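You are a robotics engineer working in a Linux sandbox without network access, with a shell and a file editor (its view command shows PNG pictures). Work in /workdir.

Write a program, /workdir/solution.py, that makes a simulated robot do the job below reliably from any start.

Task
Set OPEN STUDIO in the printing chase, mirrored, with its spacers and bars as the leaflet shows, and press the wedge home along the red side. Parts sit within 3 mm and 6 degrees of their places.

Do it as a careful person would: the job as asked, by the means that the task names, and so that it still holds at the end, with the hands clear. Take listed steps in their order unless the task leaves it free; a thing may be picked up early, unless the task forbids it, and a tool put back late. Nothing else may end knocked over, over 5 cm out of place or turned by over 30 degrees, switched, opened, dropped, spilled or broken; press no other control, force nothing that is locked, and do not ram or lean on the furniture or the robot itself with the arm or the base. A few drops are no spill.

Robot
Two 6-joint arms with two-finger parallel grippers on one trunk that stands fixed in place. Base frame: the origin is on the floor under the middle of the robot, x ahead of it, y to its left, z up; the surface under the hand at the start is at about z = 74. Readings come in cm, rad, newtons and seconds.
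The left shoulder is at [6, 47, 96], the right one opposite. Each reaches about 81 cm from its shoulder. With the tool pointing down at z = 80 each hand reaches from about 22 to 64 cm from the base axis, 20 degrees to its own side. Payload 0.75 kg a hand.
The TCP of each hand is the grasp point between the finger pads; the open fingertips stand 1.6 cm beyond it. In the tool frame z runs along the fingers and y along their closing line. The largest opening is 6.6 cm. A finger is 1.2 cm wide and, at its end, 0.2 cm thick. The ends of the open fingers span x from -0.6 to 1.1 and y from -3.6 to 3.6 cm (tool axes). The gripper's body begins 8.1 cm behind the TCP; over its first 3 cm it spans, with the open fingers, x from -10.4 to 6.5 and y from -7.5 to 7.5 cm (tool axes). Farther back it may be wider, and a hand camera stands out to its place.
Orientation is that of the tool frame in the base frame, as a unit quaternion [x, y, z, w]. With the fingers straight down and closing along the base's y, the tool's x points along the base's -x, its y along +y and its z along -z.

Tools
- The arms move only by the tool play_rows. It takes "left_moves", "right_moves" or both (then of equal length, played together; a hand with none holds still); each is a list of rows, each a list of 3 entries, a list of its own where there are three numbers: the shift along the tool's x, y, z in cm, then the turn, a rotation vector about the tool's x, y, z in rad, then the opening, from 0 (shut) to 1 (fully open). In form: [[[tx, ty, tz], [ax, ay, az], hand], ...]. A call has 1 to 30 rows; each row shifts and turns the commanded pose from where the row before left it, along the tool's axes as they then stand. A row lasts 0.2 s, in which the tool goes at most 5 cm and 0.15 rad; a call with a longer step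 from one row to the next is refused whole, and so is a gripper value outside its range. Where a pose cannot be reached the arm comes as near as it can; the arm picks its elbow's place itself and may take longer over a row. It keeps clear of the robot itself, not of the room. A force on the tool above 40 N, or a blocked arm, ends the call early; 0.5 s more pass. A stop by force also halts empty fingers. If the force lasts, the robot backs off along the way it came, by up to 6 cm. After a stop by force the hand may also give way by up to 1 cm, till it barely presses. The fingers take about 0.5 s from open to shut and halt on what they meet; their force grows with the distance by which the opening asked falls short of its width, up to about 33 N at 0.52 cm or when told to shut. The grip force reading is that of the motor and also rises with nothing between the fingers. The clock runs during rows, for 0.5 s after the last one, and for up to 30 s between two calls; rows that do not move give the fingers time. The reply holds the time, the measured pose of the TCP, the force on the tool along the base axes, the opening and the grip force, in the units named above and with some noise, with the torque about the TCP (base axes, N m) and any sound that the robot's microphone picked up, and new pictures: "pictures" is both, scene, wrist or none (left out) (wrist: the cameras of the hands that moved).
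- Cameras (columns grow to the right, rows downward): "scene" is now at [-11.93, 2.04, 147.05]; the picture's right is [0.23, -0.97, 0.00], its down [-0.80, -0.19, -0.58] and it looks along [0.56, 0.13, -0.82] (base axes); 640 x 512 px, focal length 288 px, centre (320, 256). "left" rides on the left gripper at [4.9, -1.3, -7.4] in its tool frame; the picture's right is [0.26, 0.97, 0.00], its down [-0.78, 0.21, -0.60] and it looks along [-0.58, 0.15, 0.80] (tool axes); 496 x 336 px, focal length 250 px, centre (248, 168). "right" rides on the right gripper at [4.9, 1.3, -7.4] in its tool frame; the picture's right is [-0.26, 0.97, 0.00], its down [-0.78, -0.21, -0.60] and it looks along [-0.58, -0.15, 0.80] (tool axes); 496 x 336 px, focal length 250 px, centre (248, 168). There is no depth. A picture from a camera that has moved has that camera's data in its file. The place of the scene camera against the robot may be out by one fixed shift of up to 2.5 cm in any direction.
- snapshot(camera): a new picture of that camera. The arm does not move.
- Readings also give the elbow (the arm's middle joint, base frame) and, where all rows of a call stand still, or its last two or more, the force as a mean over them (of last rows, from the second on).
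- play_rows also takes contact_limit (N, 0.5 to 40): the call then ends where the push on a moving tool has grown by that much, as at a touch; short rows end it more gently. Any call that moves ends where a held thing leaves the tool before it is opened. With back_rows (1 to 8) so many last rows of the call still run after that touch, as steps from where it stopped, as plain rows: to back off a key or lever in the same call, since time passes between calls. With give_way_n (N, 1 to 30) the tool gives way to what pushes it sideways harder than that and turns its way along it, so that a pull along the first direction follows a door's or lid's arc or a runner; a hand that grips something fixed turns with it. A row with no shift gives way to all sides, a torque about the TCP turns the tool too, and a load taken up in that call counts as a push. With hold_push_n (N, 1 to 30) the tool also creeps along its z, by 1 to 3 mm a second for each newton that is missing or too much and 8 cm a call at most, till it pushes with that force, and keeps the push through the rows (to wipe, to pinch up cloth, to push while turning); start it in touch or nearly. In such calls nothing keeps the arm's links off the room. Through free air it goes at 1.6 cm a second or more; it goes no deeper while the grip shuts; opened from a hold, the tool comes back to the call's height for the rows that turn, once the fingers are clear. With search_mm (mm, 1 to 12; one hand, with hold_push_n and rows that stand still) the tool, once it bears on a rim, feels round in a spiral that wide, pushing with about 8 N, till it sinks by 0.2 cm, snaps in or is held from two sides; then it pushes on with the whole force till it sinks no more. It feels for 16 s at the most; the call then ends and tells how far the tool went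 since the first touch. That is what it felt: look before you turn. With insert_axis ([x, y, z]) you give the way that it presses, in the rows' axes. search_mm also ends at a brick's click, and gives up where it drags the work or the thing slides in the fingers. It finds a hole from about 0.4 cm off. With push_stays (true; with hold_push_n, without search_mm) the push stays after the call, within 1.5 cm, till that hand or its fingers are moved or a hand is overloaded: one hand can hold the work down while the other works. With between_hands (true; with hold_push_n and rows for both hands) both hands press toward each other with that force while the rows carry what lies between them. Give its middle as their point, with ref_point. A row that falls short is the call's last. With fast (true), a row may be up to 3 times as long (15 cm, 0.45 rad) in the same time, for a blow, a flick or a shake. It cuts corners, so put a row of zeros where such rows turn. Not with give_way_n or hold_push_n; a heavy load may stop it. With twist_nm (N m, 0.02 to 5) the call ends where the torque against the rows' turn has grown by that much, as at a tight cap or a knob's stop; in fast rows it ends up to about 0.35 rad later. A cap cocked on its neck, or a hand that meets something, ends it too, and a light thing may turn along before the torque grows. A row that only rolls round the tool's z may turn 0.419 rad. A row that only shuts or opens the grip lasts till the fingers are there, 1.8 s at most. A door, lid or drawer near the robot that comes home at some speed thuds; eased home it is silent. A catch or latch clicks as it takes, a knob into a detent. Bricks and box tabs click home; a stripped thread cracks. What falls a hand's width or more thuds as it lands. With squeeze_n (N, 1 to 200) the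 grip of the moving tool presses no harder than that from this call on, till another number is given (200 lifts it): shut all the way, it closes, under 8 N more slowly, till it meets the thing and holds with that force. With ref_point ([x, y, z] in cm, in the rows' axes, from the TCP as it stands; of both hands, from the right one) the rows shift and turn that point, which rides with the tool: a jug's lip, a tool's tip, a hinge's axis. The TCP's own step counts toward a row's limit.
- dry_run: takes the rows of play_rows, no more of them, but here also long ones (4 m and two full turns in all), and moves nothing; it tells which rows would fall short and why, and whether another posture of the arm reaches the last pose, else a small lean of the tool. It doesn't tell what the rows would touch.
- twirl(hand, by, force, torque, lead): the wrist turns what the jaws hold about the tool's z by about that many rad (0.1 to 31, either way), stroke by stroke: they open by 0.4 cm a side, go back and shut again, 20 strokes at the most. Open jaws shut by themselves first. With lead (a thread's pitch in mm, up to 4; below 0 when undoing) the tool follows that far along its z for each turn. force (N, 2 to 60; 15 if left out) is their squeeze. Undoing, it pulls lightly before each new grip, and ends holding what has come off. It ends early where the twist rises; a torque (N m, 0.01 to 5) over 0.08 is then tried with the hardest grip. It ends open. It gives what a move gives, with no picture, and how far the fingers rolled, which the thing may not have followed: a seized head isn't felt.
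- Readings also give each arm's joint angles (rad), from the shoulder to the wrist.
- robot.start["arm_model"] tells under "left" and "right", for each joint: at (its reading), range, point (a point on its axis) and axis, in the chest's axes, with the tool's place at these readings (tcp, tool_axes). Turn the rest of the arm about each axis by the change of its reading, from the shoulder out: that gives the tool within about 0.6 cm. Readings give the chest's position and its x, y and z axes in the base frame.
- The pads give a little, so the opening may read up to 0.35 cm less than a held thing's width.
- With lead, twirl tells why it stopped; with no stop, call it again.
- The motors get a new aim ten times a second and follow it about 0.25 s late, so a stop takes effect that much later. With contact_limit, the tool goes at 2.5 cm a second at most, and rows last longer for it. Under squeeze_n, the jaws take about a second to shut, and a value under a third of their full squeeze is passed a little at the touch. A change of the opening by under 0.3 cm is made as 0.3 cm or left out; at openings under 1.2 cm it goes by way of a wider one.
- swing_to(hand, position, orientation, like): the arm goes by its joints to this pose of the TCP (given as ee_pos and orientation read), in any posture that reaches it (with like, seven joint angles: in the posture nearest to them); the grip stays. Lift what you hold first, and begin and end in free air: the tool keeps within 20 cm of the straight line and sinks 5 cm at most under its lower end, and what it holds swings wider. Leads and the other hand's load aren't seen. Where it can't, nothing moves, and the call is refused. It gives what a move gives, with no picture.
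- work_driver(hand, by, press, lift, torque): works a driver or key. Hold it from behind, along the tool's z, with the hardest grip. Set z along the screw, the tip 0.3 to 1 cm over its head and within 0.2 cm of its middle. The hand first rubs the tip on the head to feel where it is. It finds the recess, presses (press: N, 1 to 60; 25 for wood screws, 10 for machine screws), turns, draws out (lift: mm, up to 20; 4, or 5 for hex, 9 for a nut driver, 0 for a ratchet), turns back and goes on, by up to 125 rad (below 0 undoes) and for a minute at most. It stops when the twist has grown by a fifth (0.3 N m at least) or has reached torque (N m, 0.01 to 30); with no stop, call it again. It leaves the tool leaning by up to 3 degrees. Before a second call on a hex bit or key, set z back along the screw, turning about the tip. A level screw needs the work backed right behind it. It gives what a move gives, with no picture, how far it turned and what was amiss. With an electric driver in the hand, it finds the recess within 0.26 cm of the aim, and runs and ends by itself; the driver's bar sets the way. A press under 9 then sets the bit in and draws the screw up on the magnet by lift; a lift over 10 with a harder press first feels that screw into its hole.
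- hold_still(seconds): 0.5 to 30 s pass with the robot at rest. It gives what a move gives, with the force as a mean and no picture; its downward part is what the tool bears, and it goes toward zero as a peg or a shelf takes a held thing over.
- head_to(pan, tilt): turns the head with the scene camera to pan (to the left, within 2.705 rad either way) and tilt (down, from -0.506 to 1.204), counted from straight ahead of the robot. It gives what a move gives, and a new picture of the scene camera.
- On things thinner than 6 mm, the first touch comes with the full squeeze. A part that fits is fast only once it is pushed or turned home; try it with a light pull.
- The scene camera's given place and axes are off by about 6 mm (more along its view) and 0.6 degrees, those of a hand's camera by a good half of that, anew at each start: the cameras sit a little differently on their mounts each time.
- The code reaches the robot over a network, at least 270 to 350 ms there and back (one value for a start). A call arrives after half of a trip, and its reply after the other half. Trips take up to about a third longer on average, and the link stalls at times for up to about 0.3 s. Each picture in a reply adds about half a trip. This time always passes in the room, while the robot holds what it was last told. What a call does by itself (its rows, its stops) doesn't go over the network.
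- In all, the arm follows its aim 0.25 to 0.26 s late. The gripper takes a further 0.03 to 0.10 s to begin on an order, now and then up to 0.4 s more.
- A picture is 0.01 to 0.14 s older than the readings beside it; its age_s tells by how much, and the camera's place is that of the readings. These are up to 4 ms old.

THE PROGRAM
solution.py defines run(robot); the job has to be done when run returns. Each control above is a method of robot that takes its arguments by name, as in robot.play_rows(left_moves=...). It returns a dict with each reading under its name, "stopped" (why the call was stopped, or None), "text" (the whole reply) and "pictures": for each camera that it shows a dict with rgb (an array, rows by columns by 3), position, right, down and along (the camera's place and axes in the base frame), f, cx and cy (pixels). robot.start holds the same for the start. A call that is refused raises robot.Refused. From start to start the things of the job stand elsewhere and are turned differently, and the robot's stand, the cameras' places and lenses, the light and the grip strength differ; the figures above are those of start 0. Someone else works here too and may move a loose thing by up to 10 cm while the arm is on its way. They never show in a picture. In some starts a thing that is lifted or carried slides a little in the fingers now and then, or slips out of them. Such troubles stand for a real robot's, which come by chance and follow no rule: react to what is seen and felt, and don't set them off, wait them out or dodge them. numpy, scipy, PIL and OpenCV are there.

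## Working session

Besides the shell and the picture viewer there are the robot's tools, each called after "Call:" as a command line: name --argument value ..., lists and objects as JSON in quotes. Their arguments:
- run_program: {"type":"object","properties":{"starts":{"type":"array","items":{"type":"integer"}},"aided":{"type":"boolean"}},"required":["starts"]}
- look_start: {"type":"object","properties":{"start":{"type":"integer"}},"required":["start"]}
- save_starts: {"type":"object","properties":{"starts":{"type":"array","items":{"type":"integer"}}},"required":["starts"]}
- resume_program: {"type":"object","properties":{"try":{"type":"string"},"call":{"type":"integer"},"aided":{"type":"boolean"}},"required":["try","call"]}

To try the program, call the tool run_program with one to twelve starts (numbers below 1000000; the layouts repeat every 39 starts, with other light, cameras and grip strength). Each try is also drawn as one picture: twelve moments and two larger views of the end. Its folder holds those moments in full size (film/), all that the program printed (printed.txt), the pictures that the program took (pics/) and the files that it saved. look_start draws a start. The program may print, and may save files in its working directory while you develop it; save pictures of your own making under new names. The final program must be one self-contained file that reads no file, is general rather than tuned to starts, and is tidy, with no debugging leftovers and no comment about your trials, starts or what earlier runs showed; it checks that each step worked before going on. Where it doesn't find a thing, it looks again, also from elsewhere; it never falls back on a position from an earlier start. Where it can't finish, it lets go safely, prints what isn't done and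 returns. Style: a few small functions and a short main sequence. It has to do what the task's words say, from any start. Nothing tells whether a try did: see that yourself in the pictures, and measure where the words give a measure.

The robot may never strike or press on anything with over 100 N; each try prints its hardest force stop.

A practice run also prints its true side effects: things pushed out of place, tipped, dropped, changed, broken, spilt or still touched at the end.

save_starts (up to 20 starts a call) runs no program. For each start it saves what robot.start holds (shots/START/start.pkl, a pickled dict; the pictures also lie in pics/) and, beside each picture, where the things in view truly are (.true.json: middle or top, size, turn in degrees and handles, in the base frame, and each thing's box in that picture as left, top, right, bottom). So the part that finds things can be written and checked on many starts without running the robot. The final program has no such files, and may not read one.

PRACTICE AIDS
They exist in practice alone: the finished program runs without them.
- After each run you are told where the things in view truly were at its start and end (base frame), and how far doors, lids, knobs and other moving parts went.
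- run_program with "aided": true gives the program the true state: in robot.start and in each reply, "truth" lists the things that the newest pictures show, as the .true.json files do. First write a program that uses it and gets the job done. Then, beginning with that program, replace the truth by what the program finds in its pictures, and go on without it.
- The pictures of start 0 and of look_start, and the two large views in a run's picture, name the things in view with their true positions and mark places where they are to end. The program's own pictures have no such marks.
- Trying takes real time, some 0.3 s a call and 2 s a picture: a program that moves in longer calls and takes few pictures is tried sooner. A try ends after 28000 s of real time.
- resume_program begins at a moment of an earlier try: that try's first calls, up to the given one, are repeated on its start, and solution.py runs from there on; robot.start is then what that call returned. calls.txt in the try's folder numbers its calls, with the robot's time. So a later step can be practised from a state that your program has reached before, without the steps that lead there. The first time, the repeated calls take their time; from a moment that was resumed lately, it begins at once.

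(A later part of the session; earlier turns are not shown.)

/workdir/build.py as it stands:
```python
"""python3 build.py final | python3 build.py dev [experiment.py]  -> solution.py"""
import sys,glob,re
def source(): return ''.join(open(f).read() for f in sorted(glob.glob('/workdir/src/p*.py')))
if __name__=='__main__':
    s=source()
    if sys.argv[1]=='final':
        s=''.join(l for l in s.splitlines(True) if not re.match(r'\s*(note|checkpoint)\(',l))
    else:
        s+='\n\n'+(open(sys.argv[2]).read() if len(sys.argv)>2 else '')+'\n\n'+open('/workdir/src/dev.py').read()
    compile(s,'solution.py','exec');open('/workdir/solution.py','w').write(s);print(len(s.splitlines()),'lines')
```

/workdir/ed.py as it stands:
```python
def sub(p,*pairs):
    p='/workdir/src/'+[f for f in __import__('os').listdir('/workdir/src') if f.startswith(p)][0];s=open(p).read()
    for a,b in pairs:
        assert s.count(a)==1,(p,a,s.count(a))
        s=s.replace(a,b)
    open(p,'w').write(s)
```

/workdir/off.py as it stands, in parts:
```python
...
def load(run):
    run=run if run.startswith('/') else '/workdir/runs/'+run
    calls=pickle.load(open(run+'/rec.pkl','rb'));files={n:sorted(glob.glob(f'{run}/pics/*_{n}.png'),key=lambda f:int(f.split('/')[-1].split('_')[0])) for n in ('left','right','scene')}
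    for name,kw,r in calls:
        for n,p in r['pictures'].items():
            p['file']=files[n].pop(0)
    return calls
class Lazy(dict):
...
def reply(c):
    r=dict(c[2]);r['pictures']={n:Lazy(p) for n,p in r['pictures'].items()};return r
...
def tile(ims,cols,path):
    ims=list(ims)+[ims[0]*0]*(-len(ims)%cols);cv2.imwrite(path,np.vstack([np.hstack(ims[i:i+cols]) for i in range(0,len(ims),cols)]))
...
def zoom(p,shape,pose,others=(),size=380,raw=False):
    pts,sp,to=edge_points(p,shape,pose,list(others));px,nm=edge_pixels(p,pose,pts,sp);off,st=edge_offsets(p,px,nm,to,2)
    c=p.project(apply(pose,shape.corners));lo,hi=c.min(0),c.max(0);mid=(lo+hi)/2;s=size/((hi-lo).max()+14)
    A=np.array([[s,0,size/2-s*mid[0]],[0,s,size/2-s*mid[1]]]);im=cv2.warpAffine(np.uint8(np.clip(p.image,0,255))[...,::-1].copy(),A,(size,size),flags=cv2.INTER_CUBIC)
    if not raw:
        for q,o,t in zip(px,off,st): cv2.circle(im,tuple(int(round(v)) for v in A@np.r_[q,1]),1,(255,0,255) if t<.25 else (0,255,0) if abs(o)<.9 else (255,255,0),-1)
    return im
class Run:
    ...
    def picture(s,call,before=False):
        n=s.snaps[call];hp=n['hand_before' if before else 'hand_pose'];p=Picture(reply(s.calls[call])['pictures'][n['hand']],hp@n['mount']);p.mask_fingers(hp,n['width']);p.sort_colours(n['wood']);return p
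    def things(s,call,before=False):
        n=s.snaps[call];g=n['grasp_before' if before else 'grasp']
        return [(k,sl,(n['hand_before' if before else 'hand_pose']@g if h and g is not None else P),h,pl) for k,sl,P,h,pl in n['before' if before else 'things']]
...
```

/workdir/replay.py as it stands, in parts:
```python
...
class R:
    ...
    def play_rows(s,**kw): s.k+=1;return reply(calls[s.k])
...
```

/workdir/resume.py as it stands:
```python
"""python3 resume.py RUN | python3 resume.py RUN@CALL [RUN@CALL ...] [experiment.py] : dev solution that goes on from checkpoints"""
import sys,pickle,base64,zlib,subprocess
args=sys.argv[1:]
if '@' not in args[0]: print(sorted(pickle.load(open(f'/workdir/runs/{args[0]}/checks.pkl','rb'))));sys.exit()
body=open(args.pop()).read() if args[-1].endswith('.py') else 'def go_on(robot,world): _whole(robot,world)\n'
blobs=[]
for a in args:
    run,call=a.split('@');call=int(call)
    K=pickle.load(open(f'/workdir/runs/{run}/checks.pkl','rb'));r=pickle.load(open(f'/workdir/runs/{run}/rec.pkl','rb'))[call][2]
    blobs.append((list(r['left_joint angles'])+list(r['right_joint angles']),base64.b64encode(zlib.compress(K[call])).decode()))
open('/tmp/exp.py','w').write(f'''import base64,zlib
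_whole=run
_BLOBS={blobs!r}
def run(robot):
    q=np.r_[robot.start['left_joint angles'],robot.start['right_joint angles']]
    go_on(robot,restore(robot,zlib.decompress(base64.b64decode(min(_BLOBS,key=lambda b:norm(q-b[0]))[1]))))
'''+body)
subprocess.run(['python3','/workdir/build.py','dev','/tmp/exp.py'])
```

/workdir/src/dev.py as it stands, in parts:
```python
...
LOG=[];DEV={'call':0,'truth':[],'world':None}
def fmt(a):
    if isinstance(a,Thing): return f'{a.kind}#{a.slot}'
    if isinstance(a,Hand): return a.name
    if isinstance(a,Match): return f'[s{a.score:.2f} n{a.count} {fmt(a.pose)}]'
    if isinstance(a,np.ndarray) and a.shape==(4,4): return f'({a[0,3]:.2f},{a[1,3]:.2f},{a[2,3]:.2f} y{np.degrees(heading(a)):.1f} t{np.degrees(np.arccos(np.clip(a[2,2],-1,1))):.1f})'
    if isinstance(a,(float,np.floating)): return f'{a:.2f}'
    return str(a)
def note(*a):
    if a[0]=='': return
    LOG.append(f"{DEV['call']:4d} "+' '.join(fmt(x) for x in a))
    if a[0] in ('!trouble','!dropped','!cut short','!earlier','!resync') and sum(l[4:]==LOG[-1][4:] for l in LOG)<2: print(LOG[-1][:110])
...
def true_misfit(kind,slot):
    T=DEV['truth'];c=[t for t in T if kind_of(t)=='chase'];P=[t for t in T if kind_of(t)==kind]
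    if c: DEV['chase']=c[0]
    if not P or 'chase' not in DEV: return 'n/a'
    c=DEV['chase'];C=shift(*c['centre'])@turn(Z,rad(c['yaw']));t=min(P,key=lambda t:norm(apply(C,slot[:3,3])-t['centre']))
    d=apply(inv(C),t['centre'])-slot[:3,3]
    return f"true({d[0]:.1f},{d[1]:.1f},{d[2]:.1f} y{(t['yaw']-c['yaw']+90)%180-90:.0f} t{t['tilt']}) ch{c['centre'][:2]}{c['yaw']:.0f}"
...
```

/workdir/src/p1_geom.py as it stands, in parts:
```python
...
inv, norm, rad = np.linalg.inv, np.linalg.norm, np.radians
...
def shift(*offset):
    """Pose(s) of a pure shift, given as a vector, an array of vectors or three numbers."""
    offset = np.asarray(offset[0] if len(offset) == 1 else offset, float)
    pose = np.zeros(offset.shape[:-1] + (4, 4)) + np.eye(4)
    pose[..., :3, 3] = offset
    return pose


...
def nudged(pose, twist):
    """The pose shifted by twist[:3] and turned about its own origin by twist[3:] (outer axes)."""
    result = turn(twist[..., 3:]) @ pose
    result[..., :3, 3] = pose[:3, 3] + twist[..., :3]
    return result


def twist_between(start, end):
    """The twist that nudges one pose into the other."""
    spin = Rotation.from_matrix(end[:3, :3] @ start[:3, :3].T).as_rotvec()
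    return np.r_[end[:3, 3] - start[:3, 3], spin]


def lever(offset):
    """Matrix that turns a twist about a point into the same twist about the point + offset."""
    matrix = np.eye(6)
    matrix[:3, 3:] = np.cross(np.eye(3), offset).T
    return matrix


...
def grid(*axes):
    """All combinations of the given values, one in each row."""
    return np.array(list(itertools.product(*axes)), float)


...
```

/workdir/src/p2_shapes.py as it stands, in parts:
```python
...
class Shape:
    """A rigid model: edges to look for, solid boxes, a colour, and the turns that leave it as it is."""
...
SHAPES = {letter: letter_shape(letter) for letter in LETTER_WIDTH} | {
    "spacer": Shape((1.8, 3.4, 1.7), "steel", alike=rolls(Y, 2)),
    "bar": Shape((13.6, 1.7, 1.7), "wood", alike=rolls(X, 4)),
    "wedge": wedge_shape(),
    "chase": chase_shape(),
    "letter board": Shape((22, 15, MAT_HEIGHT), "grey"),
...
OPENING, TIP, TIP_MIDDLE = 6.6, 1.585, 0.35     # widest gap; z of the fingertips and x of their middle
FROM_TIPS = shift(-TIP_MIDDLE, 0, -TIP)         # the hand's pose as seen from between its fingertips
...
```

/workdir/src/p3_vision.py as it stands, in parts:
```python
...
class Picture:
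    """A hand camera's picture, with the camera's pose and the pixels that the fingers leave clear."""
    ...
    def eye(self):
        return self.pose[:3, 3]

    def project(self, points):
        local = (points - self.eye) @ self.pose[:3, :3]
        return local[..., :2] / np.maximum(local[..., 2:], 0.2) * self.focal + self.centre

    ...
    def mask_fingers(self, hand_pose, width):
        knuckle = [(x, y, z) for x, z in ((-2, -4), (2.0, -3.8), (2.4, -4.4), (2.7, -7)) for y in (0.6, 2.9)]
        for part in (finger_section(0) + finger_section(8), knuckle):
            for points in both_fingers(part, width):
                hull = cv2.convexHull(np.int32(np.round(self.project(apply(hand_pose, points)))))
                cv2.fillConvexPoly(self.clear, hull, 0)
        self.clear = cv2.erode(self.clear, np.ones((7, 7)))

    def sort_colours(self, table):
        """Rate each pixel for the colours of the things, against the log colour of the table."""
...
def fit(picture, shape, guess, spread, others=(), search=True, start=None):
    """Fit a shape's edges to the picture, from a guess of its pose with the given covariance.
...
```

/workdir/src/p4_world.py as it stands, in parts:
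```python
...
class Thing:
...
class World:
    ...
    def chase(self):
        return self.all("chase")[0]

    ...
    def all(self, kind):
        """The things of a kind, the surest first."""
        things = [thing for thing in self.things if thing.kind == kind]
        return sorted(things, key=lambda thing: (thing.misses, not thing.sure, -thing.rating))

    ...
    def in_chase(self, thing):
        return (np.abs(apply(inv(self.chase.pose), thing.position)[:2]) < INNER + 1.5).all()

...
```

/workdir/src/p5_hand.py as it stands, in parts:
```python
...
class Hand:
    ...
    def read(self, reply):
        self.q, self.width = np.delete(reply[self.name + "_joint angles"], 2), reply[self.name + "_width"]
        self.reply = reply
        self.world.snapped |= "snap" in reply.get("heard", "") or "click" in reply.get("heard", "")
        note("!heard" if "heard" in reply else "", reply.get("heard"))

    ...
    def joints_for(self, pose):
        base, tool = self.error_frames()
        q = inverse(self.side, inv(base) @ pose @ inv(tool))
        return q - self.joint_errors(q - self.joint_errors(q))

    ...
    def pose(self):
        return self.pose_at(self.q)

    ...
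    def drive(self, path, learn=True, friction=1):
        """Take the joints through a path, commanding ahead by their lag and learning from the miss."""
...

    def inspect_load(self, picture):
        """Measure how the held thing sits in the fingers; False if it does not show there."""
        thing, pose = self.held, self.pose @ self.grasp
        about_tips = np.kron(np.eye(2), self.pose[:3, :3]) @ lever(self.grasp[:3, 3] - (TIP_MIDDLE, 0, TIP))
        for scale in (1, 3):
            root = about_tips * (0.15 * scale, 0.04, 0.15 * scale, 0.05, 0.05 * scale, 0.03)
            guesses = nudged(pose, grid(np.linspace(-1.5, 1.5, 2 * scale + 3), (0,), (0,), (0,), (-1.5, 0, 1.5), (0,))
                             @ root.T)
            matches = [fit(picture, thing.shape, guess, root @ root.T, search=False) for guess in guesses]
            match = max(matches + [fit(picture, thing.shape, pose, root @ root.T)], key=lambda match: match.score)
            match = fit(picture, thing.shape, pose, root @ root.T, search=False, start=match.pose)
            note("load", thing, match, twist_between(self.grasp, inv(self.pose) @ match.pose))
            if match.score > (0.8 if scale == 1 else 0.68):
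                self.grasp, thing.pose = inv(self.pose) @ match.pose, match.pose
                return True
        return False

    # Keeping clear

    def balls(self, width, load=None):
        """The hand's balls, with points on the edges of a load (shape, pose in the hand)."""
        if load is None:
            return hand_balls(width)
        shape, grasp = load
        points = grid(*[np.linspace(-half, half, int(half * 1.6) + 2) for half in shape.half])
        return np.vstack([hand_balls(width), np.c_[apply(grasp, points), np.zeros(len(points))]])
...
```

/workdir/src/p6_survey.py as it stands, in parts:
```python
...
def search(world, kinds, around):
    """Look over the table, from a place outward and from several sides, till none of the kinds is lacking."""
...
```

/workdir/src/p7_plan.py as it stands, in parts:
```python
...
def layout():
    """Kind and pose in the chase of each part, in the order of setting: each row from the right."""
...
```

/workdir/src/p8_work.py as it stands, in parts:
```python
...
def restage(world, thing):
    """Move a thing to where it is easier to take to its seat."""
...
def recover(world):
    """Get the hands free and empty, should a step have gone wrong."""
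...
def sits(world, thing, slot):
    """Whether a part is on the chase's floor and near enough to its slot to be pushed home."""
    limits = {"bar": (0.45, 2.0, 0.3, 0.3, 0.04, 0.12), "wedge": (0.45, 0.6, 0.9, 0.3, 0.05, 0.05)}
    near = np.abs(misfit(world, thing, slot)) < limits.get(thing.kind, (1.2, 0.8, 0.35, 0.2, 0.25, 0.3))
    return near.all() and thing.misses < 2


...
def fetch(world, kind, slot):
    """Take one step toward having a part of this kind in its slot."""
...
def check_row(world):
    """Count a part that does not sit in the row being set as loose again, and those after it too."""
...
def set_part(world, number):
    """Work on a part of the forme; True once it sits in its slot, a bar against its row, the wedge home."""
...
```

Call:
resume_program --try "030_start13" --call 378 --aided true

```text
start 13: the program ran to its end; ended at 921 s after 34 calls; force stops 0; side effects: none; picture: runs/031_start13/film.png
truly, at the start (base frame, cm): printing chase middle [52.2, 4.0, 74.8], turned -90.0 degrees; metal spacer middle [46.2, -11.7, 75.6], turned 0.0 degrees; letter o block middle [55.9, 27.0, 76.0], turned -90.0 degrees; letter p block middle [50.8, 15.4, 76.0], turned 77.0 degrees; letter e block middle [55.8, 21.7, 76.0], turned 127.0 degrees; letter n block middle [55.6, 43.1, 75.2], turned -122.0 degrees; metal spacer middle [46.2, -19.7, 75.6], turned 0.0 degrees; spacing bar middle [58.4, -15.7, 75.6], turned -90.0 degrees; letter s block middle [33.7, 27.9, 75.2], turned -31.0 degrees; letter t block middle [55.9, 16.8, 76.0], turned -90.0 degrees; letter u block middle [42.8, 23.2, 75.5], turned -99.0 degrees; letter d block middle [49.3, 43.0, 75.2], turned 88.0 degrees; letter i block middle [64.4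, 30.2, 75.2], turned 138.0 degrees; letter o block middle [48.5, 20.5, 76.0], turned -90.0 degrees; spacing bar middle [54.3, -15.7, 75.6], turned -90.0 degrees; locking wedge middle [50.3, -15.7, 76.1], turned -90.0 degrees
truly, at the end (base frame, cm): printing chase middle [36.3, 3.6, 74.8], turned -90.0 degrees; metal spacer middle [40.5, 9.5, 75.2], turned 90.0 degrees; letter o block middle [55.9, 27.0, 76.0], turned -90.0 degrees; letter p block middle [40.4, 2.4, 75.6], turned -90.0 degrees; letter e block middle [40.4, 4.7, 75.6], turned -90.0 degrees; letter n block middle [40.5, 7.1, 75.6], turned 90.0 degrees; metal spacer middle [40.4, -2.4, 75.2], turned 90.0 degrees; spacing bar middle [58.4, -15.7, 75.6], turned -90.0 degrees; letter s block middle [35.2, -2.1, 75.6], turned 90.0 degrees; letter t block middle [34.8, 0.1, 75.6], turned -90.0 degrees; letter u block middle [35.2, 2.5, 75.6], turned -90.0 degrees; letter d block middle [35.2, 5.1, 75.6], turned -90.0 degrees; letter i block middle [35.3, 7.1, 75.6], turned 90.0 degrees; letter o block middle [40.4, -0.1, 75.6], turned 90.0 degrees; spacing bar middle [37.9, 3.6, 75.2], turned -90.0 degrees; locking wedge middle [50.3, -15.7, 76.1], turned -90.0 degrees
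pushed true(-0.1,-0.2,0.6 y-1 t2) ch[36.3, 3.6]-90 (-3.38,-1.00,1.58 y-0.1 t156.5) [-10.4, 12.3, 7.9] 3.28
eased true(-0.1,-0.2,0.6 y-1 t2) ch[36.3, 3.6]-90 (-3.43,-1.00,1.56 y-0.3 t156.4) [-0.3, -0.1, 6.3] 3.28
released true(-0.2,-0.2,0.1 y0 t0) ch[36.3, 3.6]-90 (-3.50,-0.97,1.67 y-0.4 t156.5) [-1.2, 1.0, 0.4] 3.98
rise true(-0.2,-0.2,0.1 y0 t0) ch[36.3, 3.6]-90 (-3.25,-0.92,2.58 y-0.3 t156.0) [1.2, -1.7, -4.6] 3.98
rise true(-0.2,-0.2,0.1 y0 t0) ch[36.3, 3.6]-90 (-3.18,-0.97,3.37 y-0.4 t155.8) [0.2, 0.2, -4.5] 3.98
rise true(-0.2,-0.2,0.1 y0 t0) ch[36.3, 3.6]-90 (-3.22,-0.98,4.14 y-0.2 t155.8) [0.2, 1.0, -4.2] 3.98
  34 !set I#3 left 2.82 [-0.22 -0.15  0.05 -0.    0.    0.  ] True true(-0.2,-0.2,0.1 y0 t0) ch[36.3, 3.6]-90
calls 35 pics 11 real 70s cpu 3s clock 920
```

```bash
cd /workdir && export OMP_NUM_THREADS=1; cat > e11.py <<'EOF'
def peek(hand,label):
    r=hand.robot.play_rows(**{hand.name+"_moves":[[[0,0,0],[0,0,0],hand.opening/OPENING]]},pictures="wrist");hand.read(r)
    C=hand.world.chase.pose
    print(label,true_misfit('I',layout()[11][1]),fmt(inv(C)@hand.pose@inv(FROM_TIPS)),r[hand.name+'_wrist_force'],hand.width)
_release=Hand.release
def release(s,more):
    i=s.held.kind=='I'
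    _release(s,more)
    if i: peek(s,'released')
Hand.release=release
def go_on(robot,world):
    set_part(world,11)
    print(LOG[-1])
EOF
python3 resume.py 030_start13@378 030_start11@467 e11.py
```

```text
2283 lines
```

Call:
resume_program --try "030_start13" --call 378 --aided true

```text
start 13: the program ran to its end; ended at 914 s after 29 calls; force stops 0; side effects: none; picture: runs/032_start13/film.png
truly, at the start (base frame, cm): printing chase middle [52.2, 4.0, 74.8], turned -90.0 degrees; metal spacer middle [46.2, -11.7, 75.6], turned 0.0 degrees; letter o block middle [55.9, 27.0, 76.0], turned -90.0 degrees; letter p block middle [50.8, 15.4, 76.0], turned 77.0 degrees; letter e block middle [55.8, 21.7, 76.0], turned 127.0 degrees; letter n block middle [55.6, 43.1, 75.2], turned -122.0 degrees; metal spacer middle [46.2, -19.7, 75.6], turned 0.0 degrees; spacing bar middle [58.4, -15.7, 75.6], turned -90.0 degrees; letter s block middle [33.7, 27.9, 75.2], turned -31.0 degrees; letter t block middle [55.9, 16.8, 76.0], turned -90.0 degrees; letter u block middle [42.8, 23.2, 75.5], turned -99.0 degrees; letter d block middle [49.3, 43.0, 75.2], turned 88.0 degrees; letter i block middle [64.4, 30.2, 75.2], turned 138.0 degrees; letter o block middle [48.5, 20.5, 76.0], turned -90.0 degrees; spacing bar middle [54.3, -15.7, 75.6], turned -90.0 degrees; locking wedge middle [50.3, -15.7, 76.1], turned -90.0 degrees
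truly, at the end (base frame, cm): printing chase middle [36.3, 3.6, 74.8], turned -90.0 degrees; metal spacer middle [40.5, 9.5, 75.2], turned 90.0 degrees; letter o block middle [55.9, 27.0, 76.0], turned -90.0 degrees; letter p block middle [40.4, 2.4, 75.6], turned -90.0 degrees; letter e block middle [40.4, 4.7, 75.6], turned -90.0 degrees; letter n block middle [40.4, 7.1, 75.6], turned 90.0 degrees; metal spacer middle [40.4, -2.4, 75.2], turned 90.0 degrees; spacing bar middle [58.4, -15.7, 75.6], turned -90.0 degrees; letter s block middle [35.2, -2.1, 75.6], turned 90.0 degrees; letter t block middle [34.9, 0.1, 75.6], turned -90.0 degrees; letter u block middle [35.2, 2.5, 75.6], turned -90.0 degrees; letter d block middle [35.2, 5.1, 75.6], turned -90.0 degrees; letter i block middle [35.1, 8.7, 75.0], turned -95.0 degrees; letter o block middle [40.4, -0.1, 75.6], turned 90.0 degrees; spacing bar middle [37.9, 3.6, 75.2], turned -90.0 degrees; locking wedge middle [50.3, -15.7, 76.1], turned -90.0 degrees
released true(-1.8,-0.3,-0.5 y-2 t90) ch[36.3, 3.6]-90 (-3.42,-0.99,1.63 y-0.6 t157.0) [-1.5, 1.1, -0.7] 3.98
  29 !set I#3 left 2.82 [-0.1  -0.05  0.05  0.    0.   -0.  ] False true(-1.8,-0.3,-0.5 y-5 t90) ch[36.3, 3.6]-90
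calls 30 pics 6 real 61s cpu 3s clock 914
```

```bash
cd /workdir && export OMP_NUM_THREADS=1; cat > e_tmp.py <<'EOF'
from ed import sub
s=open('src/p5_hand.py').read()
a=s.index('    def inspect_load');b=s.index('    # Keeping clear')
s=s[:a]+'''    def fit_load(self, picture, deviations):
        """The likeliest pose of the held thing, if it may have moved by so much about the fingertips."""
        pose, arm = self.pose @ self.grasp, self.grasp[:3, 3] - (TIP_MIDDLE, 0, TIP)
        root = np.kron(np.eye(2), self.pose[:3, :3]) @ lever(arm) * deviations
        starts = nudged(pose, grid(np.linspace(-1.5, 1.5, 7), (0,), (0,), (0,), (-1.5, 0, 1.5), (0,)) @ root.T)
        matches = [fit(picture, self.held.shape, pose, root @ root.T, search=start is None, start=start)
                   for start in (None, *starts)]
        return max(matches, key=lambda match: match.score - 0.004 * norm(inv(root) @ twist_between(pose, match.pose)) ** 2)

    def inspect_load(self, picture):
        """Measure how the held thing sits in the fingers; False if it does not show there."""
        match = self.fit_load(picture, (0.1, 0.04, 0.08, 0.015, 0.01, 0.02))
        if match.score < 0.8:
            slipped = self.fit_load(picture, (0.45, 0.04, 0.45, 0.05, 0.15, 0.03))
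            match = slipped if slipped.score > min(match.score + 0.15, 0.68 + (match.score > 0.68)) else match
        note("load", self.held, match, twist_between(self.grasp, inv(self.pose) @ match.pose))
        if match.score > 0.68:
            self.grasp, self.held.pose = inv(self.pose) @ match.pose, match.pose
        return match.score > 0.68

'''+s[b:]
s=s.replace("match = slipped if slipped.score > min(match.score + 0.15, 0.68 + (match.score > 0.68)) else match","match = slipped if slipped.score > match.score + 0.15 * (match.score > 0.68) else match")
open('src/p5_hand.py','w').write(s)
EOF
python3 e_tmp.py; cat > an51.py <<'EOF'
import pickle,sys,numpy as np
from off import *
D=pickle.load(open('loads.pkl','rb'))
def tilt(kind,a): return a if kind not in('spacer','bar') else abs((a+45)%90-45)
def errs(d,P):
    a=np.degrees(np.arccos(np.clip(P[2,2],-1,1)))
    return np.r_[P[:3,3]-d['at'] if d['at'] is not None else [np.nan]*3,abs(tilt(d['kind'],a)-tilt(d['kind'],d['tilt']))]
class H:
    fit_load=Hand.fit_load;inspect_load=Hand.inspect_load
out=[]
for d in D:
    p=Picture(Lazy(d['pic']),d['hand']@d['mount']);p.mask_fingers(d['hand'],d['width']);p.sort_colours(d['wood'])
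    h=H();h.pose,h.grasp=d['hand'],d['prior'];h.held=Thing(d['kind'],h.pose@h.grasp,0)
    ok=h.inspect_load(p);e=errs(d,h.held.pose)
    if e[3]<50: out.append((d['run'],d['call'],d['kind'],errs(d,d['hand']@d['prior']),errs(d,d['hand']@d['old']),e,ok,LOG[-1]))
f=lambda E:np.sqrt(np.nanmean(np.array(E)**2,0))
for kinds in ('OPENSTUD','I',['spacer'],['bar'],['wedge']):
    r=[x for x in out if x[2] in list(kinds)]
    print(kinds,len(r),'prior',f([x[3] for x in r]),'old',f([x[4] for x in r]),'new',f([x[5] for x in r]),sum(x[5][3]>4 for x in r),sum(x[4][3]>4 for x in r))
for x in out:
    if np.nansum(x[5][:3]**2)>.16 or (x[5][3]>4 and x[2]!='spacer') or not x[6]: print(*x[:4],x[5],x[6],x[7][10:24])
EOF
time python3 an51.py
```

```text
OPENSTUD 267 prior [0.06 0.09 0.1  1.89] old [0.06 0.08 0.06 1.54] new [0.06 0.07 0.06 1.25] 6 13
I 40 prior [0.06 0.11 0.11 1.04] old [0.06 0.14 0.19 2.12] new [0.06 0.08 0.08 0.96] 0 3
['spacer'] 64 prior [0.08 0.12 0.19 3.56] old [0.08 0.14 0.21 3.66] new [0.08 0.12 0.19 3.18] 11 8
['bar'] 49 prior [0.06 0.12 0.14 1.21] old [0.06 0.17 0.13 1.42] new [0.05 0.14 0.11 0.97] 1 1
['wedge'] 29 prior [0.09 0.18 0.14 1.12] old [0.08 0.2  0.11 0.9 ] new [0.08 0.21 0.11 0.95] 0 0
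023_start24 269 E [ 0.04 -0.03  0.05  4.55] [ 0.03 -0.11  0.05  4.54] True E#0 [s0.92 n10
023_start24 447 T [-0.15  0.31 -0.16  4.35] [-0.05  0.22 -0.31  4.55] True T#0 [s0.69 n87
023_start35 187 O [ 0.06  0.01 -0.06  0.66] [ 0.    0.33 -0.04  6.46] True O#0 [s0.88 n11
023_start35 217 O [-0.03  0.29  0.    6.49] [-0.08  0.34 -0.06  6.5 ] True O#0 [s0.91 n11
024_start35 585 wedge [-0.12 -0.44 -0.13  0.85] [-0.08 -0.47 -0.14  0.32] True wedge#0 [s0.99
024_start36 313 bar [-0.1  -0.58  0.24  3.59] [-0.07 -0.57  0.01  0.18] True bar#0 [s0.94 n
030_start13 296 S [-0.16 -0.02  0.08  4.83] [-0.18 -0.01  0.09  4.05] True S#0 [s0.88 n11
030_start16 280 spacer [-0.11  0.04 -0.23  1.65] [-0.1   0.18 -0.39  1.76] True spacer#0 [s1.0
030_start16 312 bar [-0.02 -0.01 -0.23  3.93] [-0.04 -0.03 -0.16  4.01] True bar#0 [s0.97 n
030_start16 618 wedge [-0.1  -0.43  0.16  4.65] [-0.08 -0.58  0.15  3.64] True wedge#0 [s0.99
030_start4 553 wedge [-0.03 -0.3  -0.28  0.01] [ 0.   -0.35 -0.2   0.29] True wedge#0 [s0.83
030_start8 303 E [ 0.   -0.19  0.12  8.67] [-0.   -0.13  0.07  8.62] True E#0 [s0.93 n10
real	0m41.592s
user	0m40.925s
sys	0m0.320s
```

```bash
cd /workdir && export OMP_NUM_THREADS=1; cat > e12.py <<'EOF'
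MODE={'k':0}
def peek(hand,label):
    r=hand.robot.play_rows(**{hand.name+"_moves":[[[0,0,0],[0,0,0],hand.opening/OPENING]]},pictures="wrist");hand.read(r)
    C=hand.world.chase.pose
    print(label,true_misfit('I',layout()[11][1])[:32],fmt(inv(C)@hand.pose@inv(FROM_TIPS)),r[hand.name+'_wrist_force'])
_release=Hand.release;_choices=grip_choices
def release(s,more):
    i=s.held.kind=='I' and s.world.in_chase(s.held);f=s.reply[s.name+'_wrist_force']
    _release(s,more)
    if i: peek(s,f"{MODE['k']%2} {np.array(MODE['d'])} {f}")
Hand.release=release
def ease(s,offset):
    p=s.pose
    if MODE['k']%2: s.drive(s.joints_for(shift(offset*(4,4,0.5))@s.pose)[None],learn=False,friction=1)
    else: s.drive(s.joints_for(shift(offset)@s.pose)[None],learn=False,friction=.8)
    MODE['d']=(inv(s.world.chase.pose)@s.pose-inv(s.world.chase.pose)@p)[:3,3]
Hand.ease=ease
def grip_choices(kind,pose,square=False,shallow=False):
    g,w,c=_choices(kind,pose,square,shallow)
    if square and not shallow: c=c*.1+3*(np.abs(g[:,0,2])<.3)
    return g,w,c
def go_on(robot,world):
    for k in range(14):
        MODE['k']=k
        I=world.all('I')[0]
        for _ in range(12):
            try:
                recover(world)
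                n=len(LOG);I=world.all('I')[0]
                if world.in_chase(I): restage(world,I)
                else: fetch(world,*layout()[11])
                if any('!set' in l for l in LOG[n:]): break
            except Trouble as t: note('!trouble',t)
        I=world.forme.pop();I.placed=False
        if I.misses or not sits(world,I,layout()[11][1]):
            world.forme.append(I);check_row(world)
            while not any(t.sure for t in world.all('I')): search(world,['I'],I.position)
EOF
python3 resume.py 030_start13@378 030_start11@467 e12.py
```

```text
2310 lines
```

Call:
resume_program --try "030_start13" --call 378 --aided true

```text
start 13: the program ran to its end; ended at 4286 s after 1477 calls; force stops 0; side effects: none; picture: runs/033_start13/film.png
truly, at the start (base frame, cm): printing chase middle [52.2, 4.0, 74.8], turned -90.0 degrees; metal spacer middle [46.2, -11.7, 75.6], turned 0.0 degrees; letter o block middle [55.9, 27.0, 76.0], turned -90.0 degrees; letter p block middle [50.8, 15.4, 76.0], turned 77.0 degrees; letter e block middle [55.8, 21.7, 76.0], turned 127.0 degrees; letter n block middle [55.6, 43.1, 75.2], turned -122.0 degrees; metal spacer middle [46.2, -19.7, 75.6], turned 0.0 degrees; spacing bar middle [58.4, -15.7, 75.6], turned -90.0 degrees; letter s block middle [33.7, 27.9, 75.2], turned -31.0 degrees; letter t block middle [55.9, 16.8, 76.0], turned -90.0 degrees; letter u block middle [42.8, 23.2, 75.5], turned -99.0 degrees; letter d block middle [49.3, 43.0, 75.2], turned 88.0 degrees; letter i block middle [64.4, 30.2, 75.2], turned 138.0 degrees; letter o block middle [48.5, 20.5, 76.0], turned -90.0 degrees; spacing bar middle [54.3, -15.7, 75.6], turned -90.0 degrees; locking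 wedge middle [50.3, -15.7, 76.1], turned -90.0 degrees
truly, at the end (base frame, cm): printing chase middle [36.3, 4.5, 74.8], turned -91.0 degrees; metal spacer middle [40.5, 10.3, 75.2], turned 89.0 degrees; letter o block middle [55.9, 27.0, 76.0], turned -90.0 degrees; letter p block middle [40.4, 3.3, 75.6], turned -91.0 degrees; letter e block middle [40.4, 5.6, 75.6], turned -91.0 degrees; letter n block middle [40.5, 8.0, 75.6], turned 89.0 degrees; metal spacer middle [40.3, -1.5, 75.2], turned 89.0 degrees; spacing bar middle [58.4, -15.7, 75.6], turned -90.0 degrees; letter s block middle [35.1, -1.2, 75.6], turned 89.0 degrees; letter t block middle [34.8, 1.1, 75.6], turned -91.0 degrees; letter u block middle [35.2, 3.4, 75.6], turned -91.0 degrees; letter d block middle [35.4, 6.0, 75.6], turned -91.0 degrees; letter i block middle [35.1, 10.2, 75.0], turned 0.0 degrees; letter o block middle [40.4, 0.8, 75.6], turned 89.0 degrees; spacing bar middle [37.9, 4.5, 75.2], turned -91.0 degrees; locking wedge middle [50.3, -15.7, 76.1], turned -90.0 degrees
0 [ 0.03 -0.   -0.02] [0.3, -1.0, 8.5] true(-0.2,-0.2,0.1 y0 t0) ch[36. (-3.38,-1.06,1.57 y-0.1 t157.4) [-1.0, 1.5, -0.2]
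1 [-0.1  -0.03  0.07] [4.7, -5.9, -3.6] true(-0.2,-0.2,0.1 y0 t0) ch[36. (-3.49,-1.03,1.73 y-180.0 t157.8) [4.0, -5.2, -3.3]
  90 !trouble the I does not sit in the fingers as it should
0 [-0.03  0.03 -0.02] [2.1, -1.0, 6.1] true(-0.2,-0.2,0.1 y1 t0) ch[36. (-3.42,-1.03,1.62 y-180.0 t159.1) [-2.8, 2.4, -0.4]
1 [-0.13  0.04  0.01] [5.3, -5.2, -4.2] true(-0.2,-0.2,0.1 y1 t0) ch[36. (-3.39,-0.95,1.78 y179.7 t157.6) [4.0, -5.3, -3.4]
0 [-0.03  0.02  0.01] [-0.9, -0.5, 6.5] true(-0.3,-0.2,0.1 y-2 t0) ch[36 (-3.48,-0.89,1.47 y179.9 t159.6) [0.1, 0.6, 2.2]
1 [-0.13  0.03  0.07] [4.1, -5.3, -4.0] true(-0.1,-0.2,0.1 y0 t0) ch[36. (-3.53,-1.03,1.71 y-180.0 t158.2) [3.2, -5.2, -3.6]
0 [-0.01  0.01 -0.09] [-0.4, -0.2, 5.2] true(-0.2,-0.2,0.1 y0 t0) ch[36. (-3.30,-0.98,1.54 y-179.3 t157.9) [1.6, -2.0, 1.3]
1 [-0.12 -0.08  0.04] [4.5, -5.9, -3.8] true(-0.1,-0.2,0.1 y0 t0) ch[36. (-3.37,-1.08,1.72 y-179.7 t156.9) [2.7, -3.1, -3.8]
0 [0.05 0.02 0.02] [-1.4, -0.1, 5.0] true(-0.1,-0.2,0.1 y0 t0) ch[36. (-3.32,-0.93,1.60 y180.0 t158.1) [-0.6, 0.2, 3.8]
1 [-0.07 -0.09  0.01] [5.0, -6.0, -3.9] true(-0.2,-0.2,0.1 y0 t0) ch[36. (-3.31,-1.10,1.65 y-179.8 t157.6) [5.0, -5.5, -3.2]
0 [ 0.04 -0.01 -0.07] [0.7, -0.7, 5.1] true(-2.2,-0.3,-0.5 y-1 t90) ch[ (-3.21,-0.91,1.64 y179.3 t157.3) [1.3, -1.9, 1.2]
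1003 !earlier I#3 2 [-0.1  -0.05  0.05  0.    0.    0.  ]
1016 !trouble the fingers missed the I
1048 !trouble the left hand has met something
1105 !resync [-0.    0.02  0.01 -0.   -0.01  0.  ]
1177 !resync [-0.    0.02  0.   -0.   -0.01 -0.  ]
1217 !resync [ 0.    0.02  0.   -0.   -0.02  0.  ]
1287 !resync [-0.    0.02 -0.    0.   -0.01 -0.  ]
1312 !earlier bar#18 0 [-1.02 -0.12  0.03  0.02  0.   -0.01]
1314 !resync [ 0.    0.02  0.   -0.   -0.01  0.  ]
1355 !resync [-0.    0.02 -0.   -0.   -0.01  0.  ]
1454 !resync [-0.    0.02 -0.   -0.   -0.01 -0.  ]
1477 !earlier bar#18 0 [-1.03 -0.12  0.03  0.02 -0.   -0.01]
calls 1478 pics 248 real 3934s cpu 557s clock 4286
```

```bash
cd /workdir && awk '$1>=995' runs/033_start13/log.txt | grep -E '!|take' | cut -c1-150 | head -50; echo; awk '$1>=556' runs/030_start14/log.txt | grep -E '!|take' | cut -c1-150 | head -50
```

```text
1003 !examine I#3 0.45 0.47 [-0.37 -0.82  0.16  0.03  0.14 -0.04]
1003 !set I#3 left 2.26 [-0.1  -0.05  0.05  0.    0.    0.  ] False true(-2.2,-0.3,-0.5 y0 t90) ch[36.3, 3.6]-90
1003 !earlier I#3 2 [-0.1  -0.05  0.05  0.    0.    0.  ]
1008 !stage I#3 (35.08,8.52,75.05 y-78.2 t90.0) left 49.65 (37.51,16.88,74.75 y-168.2 t90.0)
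1014 take I#3 2.30 0.00 (-0.07,0.48,2.28 y-86.7 t82.2)
1016 !trouble the fingers missed the I
1016 !stage I#3 (35.08,8.52,75.05 y-70.4 t90.0) left 49.68 (37.51,16.88,74.75 y-70.4 t90.0)
1021 take I#3 2.30 0.00 (0.33,0.37,2.30 y-88.3 t82.3)
1023 !trouble the fingers missed the I
1023 !stage I#3 (35.07,8.96,75.05 y-64.3 t90.0) left 49.66 (37.51,16.88,74.75 y-19.3 t90.0)
1028 take I#3 2.30 0.00 (0.36,-0.63,2.32 y93.4 t82.8)
1030 !trouble the fingers missed the I
1030 !stage I#3 (35.08,8.90,75.06 y-9.2 t90.0) left 49.59 (37.51,16.88,74.75 y35.8 t90.0)
1036 take I#3 2.30 0.00 (0.41,0.35,2.60 y-91.8 t82.6)
1038 !trouble the fingers missed the I
1038 !stage I#3 (34.97,9.51,75.06 y18.1 t90.0) left 45.82 (37.51,16.88,74.75 y18.1 t90.0)
1048 !trouble the left hand has met something
1048 !stage I#3 (35.02,9.71,75.05 y18.1 t90.0) left 45.27 (37.51,16.88,74.75 y18.1 t90.0)
1063 !trouble the left hand has met something
1063 !stage I#3 (35.03,9.71,75.06 y36.0 t90.0) left 45.31 (37.51,16.88,74.75 y36.0 t90.0)
1078 !trouble the left hand has met something
1078 !stage I#3 (35.03,9.71,75.06 y41.7 t90.0) left 45.34 (37.51,16.88,74.75 y41.7 t90.0)
1090 !trouble the left hand has met something
1090 !stage I#3 (35.04,9.70,75.06 y52.1 t90.0) left 45.36 (37.51,16.88,74.75 y52.1 t90.0)
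1104 !trouble the left hand has met something
1104 !stage I#3 (35.04,9.70,75.06 y55.9 t90.0) left 45.36 (37.51,16.88,74.75 y55.9 t90.0)
1105 !resync [-0.    0.02  0.01 -0.   -0.01  0.  ]
1116 !trouble the left hand has met something
1116 !stage I#3 (35.04,9.73,75.06 y60.2 t90.0) left 45.15 (37.51,16.88,74.75 y60.2 t90.0)
1131 !trouble the left hand has met something
1131 !stage I#3 (35.04,9.72,75.06 y61.5 t90.0) left 45.16 (37.51,16.88,74.75 y61.5 t90.0)
1146 !trouble the left hand has met something
1146 !stage I#3 (35.04,9.72,75.06 y56.8 t90.0) left 45.18 (37.51,16.88,74.75 y56.8 t90.0)
1161 !trouble the left hand has met something
1161 !stage I#3 (35.04,9.73,75.06 y75.0 t90.0) left 45.10 (37.51,16.88,74.75 y75.0 t90.0)
1176 !trouble the left hand has met something
1176 !stage I#3 (35.04,9.73,75.06 y76.9 t90.0) left 45.10 (37.51,16.88,74.75 y76.9 t90.0)
1177 !resync [-0.    0.02  0.   -0.   -0.01 -0.  ]
1188 !trouble the left hand has met something
1188 !stage I#3 (35.04,9.73,75.06 y81.4 t90.0) left 45.10 (37.51,16.88,74.75 y-8.6 t90.0)
1203 !trouble the left hand has met something
1203 !stage I#3 (35.04,9.73,75.06 y85.2 t90.0) left 45.10 (37.51,16.88,74.75 y-4.8 t90.0)
1216 !trouble the left hand has met something
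1216 !stage I#3 (35.04,9.72,75.06 y82.2 t90.0) left 45.11 (37.51,16.88,74.75 y-7.8 t90.0)
1217 !resync [ 0.    0.02  0.   -0.   -0.02  0.  ]
1228 !trouble the left hand has met something
1228 !stage I#3 (35.04,9.73,75.06 y83.8 t89.9) left 45.11 (37.51,16.88,74.75 y-6.2 t90.0)
1242 !trouble the left hand has met something
1242 !stage I#3 (35.04,9.73,75.06 y87.4 t89.9) left 45.05 (37.51,16.88,74.75 y-2.6 t90.0)
1257 !trouble the left hand has met something

 557 !examine I#3 0.47 0.56 [-0.07 -0.41  0.29  0.51  0.01 -0.01]
 557 !set I#3 left 3.71 [-0.1  -0.05  0.05 -0.    0.   -0.  ] False true(-1.8,-0.3,-0.5 y-5 t90) ch[36.2, -6.2]-90
 557 !earlier I#3 2 [-0.1  -0.05  0.05 -0.    0.   -0.  ]
 561 !stage I#3 (35.35,-2.29,75.03 y110.1 t90.0) None 1000 None
 561 !drag I#3 (35.35,-2.29,75.03 y110.1 t90.0) [-0.93 -0.37  0.  ]
 571 !stage I#3 (35.29,-2.32,74.99 y63.7 t89.2) None 1000 None
 571 !drag I#3 (35.29,-2.32,74.99 y63.7 t89.2) [-0.93 -0.37  0.  ]
 585 !stage I#3 (35.28,-2.36,74.99 y13.5 t89.6) None 1000 None
 585 !drag I#3 (35.28,-2.36,74.99 y13.5 t89.6) [-0.93 -0.37  0.  ]
 599 !stage I#3 (35.27,-2.38,75.01 y20.3 t89.6) left 48.93 (37.42,6.22,74.75 y20.3 t90.0)
 614 take I#3 2.30 0.00 (-0.75,-0.13,2.34 y-118.9 t90.8)
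 616 !trouble the fingers missed the I
 635 !stage I#3 (35.30,-2.74,75.03 y70.9 t90.0) None 1000 None
 635 !drag I#3 (35.30,-2.74,75.03 y70.9 t90.0) [-1.7   0.03  0.  ]
 646 !stage I#3 (35.01,-2.59,75.14 y86.0 t87.8) left 48.71 (37.42,6.22,74.75 y-139.0 t90.0)
 661 take I#3 2.30 0.00 (0.20,-0.33,2.49 y-90.7 t99.7)
 663 !trouble the fingers missed the I
 665 !stage I#3 (35.16,-3.65,75.06 y37.8 t90.0) None 1000 None
 665 !drag I#3 (35.16,-3.65,75.06 y37.8 t90.0) [-1.56  0.68  0.  ]
 680 !stage I#3 (34.87,-3.50,75.17 y31.3 t89.1) None 1000 None
 680 !drag I#3 (34.87,-3.50,75.17 y31.3 t89.1) [-1.56  0.67  0.  ]
 694 !stage I#3 (34.66,-3.57,75.11 y-121.0 t91.7) None 1000 None
 694 !drag I#3 (34.66,-3.57,75.11 y-121.0 t91.7) [-0.37  0.93  0.  ]
 708 !stage I#3 (34.64,-3.53,75.06 y120.0 t88.5) None 1000 None
 708 !drag I#3 (34.64,-3.53,75.06 y120.0 t88.5) [-0.37  0.93  0.  ]
 721 !stage I#3 (34.63,-3.55,75.01 y-106.1 t92.3) None 1000 None
 721 !drag I#3 (34.63,-3.55,75.01 y-106.1 t92.3) [-0.37  0.93  0.  ]
 730 !stage I#3 (34.60,-3.49,75.00 y101.4 t88.1) None 1000 None
 730 !drag I#3 (34.60,-3.49,75.00 y101.4 t88.1) [-0.37  0.93  0.  ]
 742 !stage I#3 (34.63,-3.56,75.04 y19.3 t88.4) left 49.76 (37.42,6.22,74.75 y-25.7 t90.0)
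 744 !trouble no room for the fingers beside the I
 744 !stage I#3 (34.61,-3.55,75.03 y23.1 t90.0) None 1000 None
 744 !drag I#3 (34.61,-3.55,75.03 y23.1 t90.0) [-0.37  0.93  0.  ]
 754 !stage I#3 (34.58,-3.56,75.05 y162.1 t89.7) None 1000 None
 754 !drag I#3 (34.58,-3.56,75.05 y162.1 t89.7) [-0.37  0.93  0.  ]
 767 !stage I#3 (34.59,-3.55,75.08 y0.9 t89.9) left 49.65 (37.42,6.22,74.75 y-44.1 t90.0)
 779 take I#3 3.40 0.00 (0.10,0.05,2.34 y142.8 t97.3)
 781 !trouble the fingers missed the I
 783 !stage I#3 (35.17,-3.53,75.89 y90.8 t87.4) left 47.19 (37.42,6.22,74.75 y45.8 t90.0)
 785 !trouble no room for the fingers beside the I
 785 !stage I#3 (35.31,-3.58,75.28 y97.1 t85.7) None 1000 None
 785 !drag I#3 (35.31,-3.58,75.28 y97.1 t85.7) [-2.29  0.99  0.  ]
 800 !stage I#3 (35.04,-3.46,75.16 y39.7 t89.3) None 1000 None
 800 !drag I#3 (35.04,-3.46,75.16 y39.7 t89.3) [-1.56  0.67  0.  ]
 817 !chase (36.19,-7.47,74.81 y-90.9 t0.3) (51.92,-7.78,74.80 y-91.2 t0.2)
 817 !stage I#3 (34.81,-3.46,75.12 y-96.4 t92.6) None 1000 None
 817 !drag I#3 (34.81,-3.46,75.12 y-96.4 t92.6) [-1.56  0.68  0.  ]
 830 !chase (36.18,-7.46,74.80 y-91.0 t0.2) (51.92,-7.78,74.80 y-91.2 t0.2)
 830 !stage I#3 (34.45,-3.38,75.04 y173.1 t90.0) left 49.75 (37.42,6.22,74.75 y173.1 t90.0)
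 843 take I#3 3.40 3.36 (0.46,-0.01,1.71 y-55.2 t97.3)
```

```bash
cd /workdir && export OMP_NUM_THREADS=1; cat > an52.py <<'EOF'
from off import *
ims=[]
for run,calls in (('033_start13',(1003,1008,1010,1018)),('030_start14',(557,561,571,585)),):
    r=Run(run)
    for call in calls:
        call=min(r.snaps,key=lambda c:abs(c-call));p=r.picture(call)
        T=r.things(call);I=[t for t in T if t[0]=='I'][0];others=[(SHAPES[t[0]],t[2]) for t in T if t is not I]
        tr=[(t['centre'],t['yaw'],t['tilt']) for t in r.calls[call][2]['truth'] if t['name']=='letter i block']
        print(call,I[2][:3,3],I[2][:3,1],I[2][:3,2],tr)
        big=Shape((6,6,1),'light');c=zoom(p,SHAPES['I'],I[2],others,size=330)
        ims.append(c)
        c=p.project(I[2][:3,3]).astype(int);lay=np.dstack([p.colours['brown']]*3)*255
        A=np.array([[2.2,0,165-2.2*c[0]],[0,2.2,165-2.2*c[1]]])
        ims.append(cv2.warpAffine(np.uint8(lay),A,(330,330)))
tile([ims[i] for i in (0,2,4,6,1,3,5,7,8,10,12,14,9,11,13,15)],4,'v/a.png')
EOF
python3 an52.py
```

```text
1003 [35.44  6.4  75.58] [ 1.   -0.01 -0.01] [0.01 0.   1.  ] [([35.1, 9.1, 75.0], 90.0, 90)]
1008 [35.08  8.52 75.05] [-1.   -0.07 -0.  ] [-0.07  1.   -0.  ] [([35.1, 9.1, 75.0], 90.0, 90)]
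1011 [35.08  8.52 75.05] [-1.   -0.07 -0.  ] [-0.07  1.   -0.  ] [([35.1, 9.1, 75.0], 90.0, 90)]
1018 [35.07  8.96 75.05] [-1.    0.01 -0.  ] [ 0.01  1.   -0.  ] [([35.1, 9.6, 75.0], 1.0, 90)]
557 [35.48 -4.08 75.57] [ 1.   -0.02 -0.  ] [0. 0. 1.] [([35.1, -1.1, 75.0], -95.0, 90)]
561 [35.35 -2.29 75.03] [-1.    0.03  0.  ] [0.03 1.   0.  ] [([35.1, -1.1, 75.0], -95.0, 90)]
571 [35.29 -2.32 74.99] [-1.    0.02 -0.01] [0.02 1.   0.01] [([35.1, -1.1, 75.0], -178.0, 90)]
585 [35.28 -2.36 74.99] [-1.    0.03 -0.02] [0.03 1.   0.01] [([35.1, -1.1, 75.0], -178.0, 90)]
```

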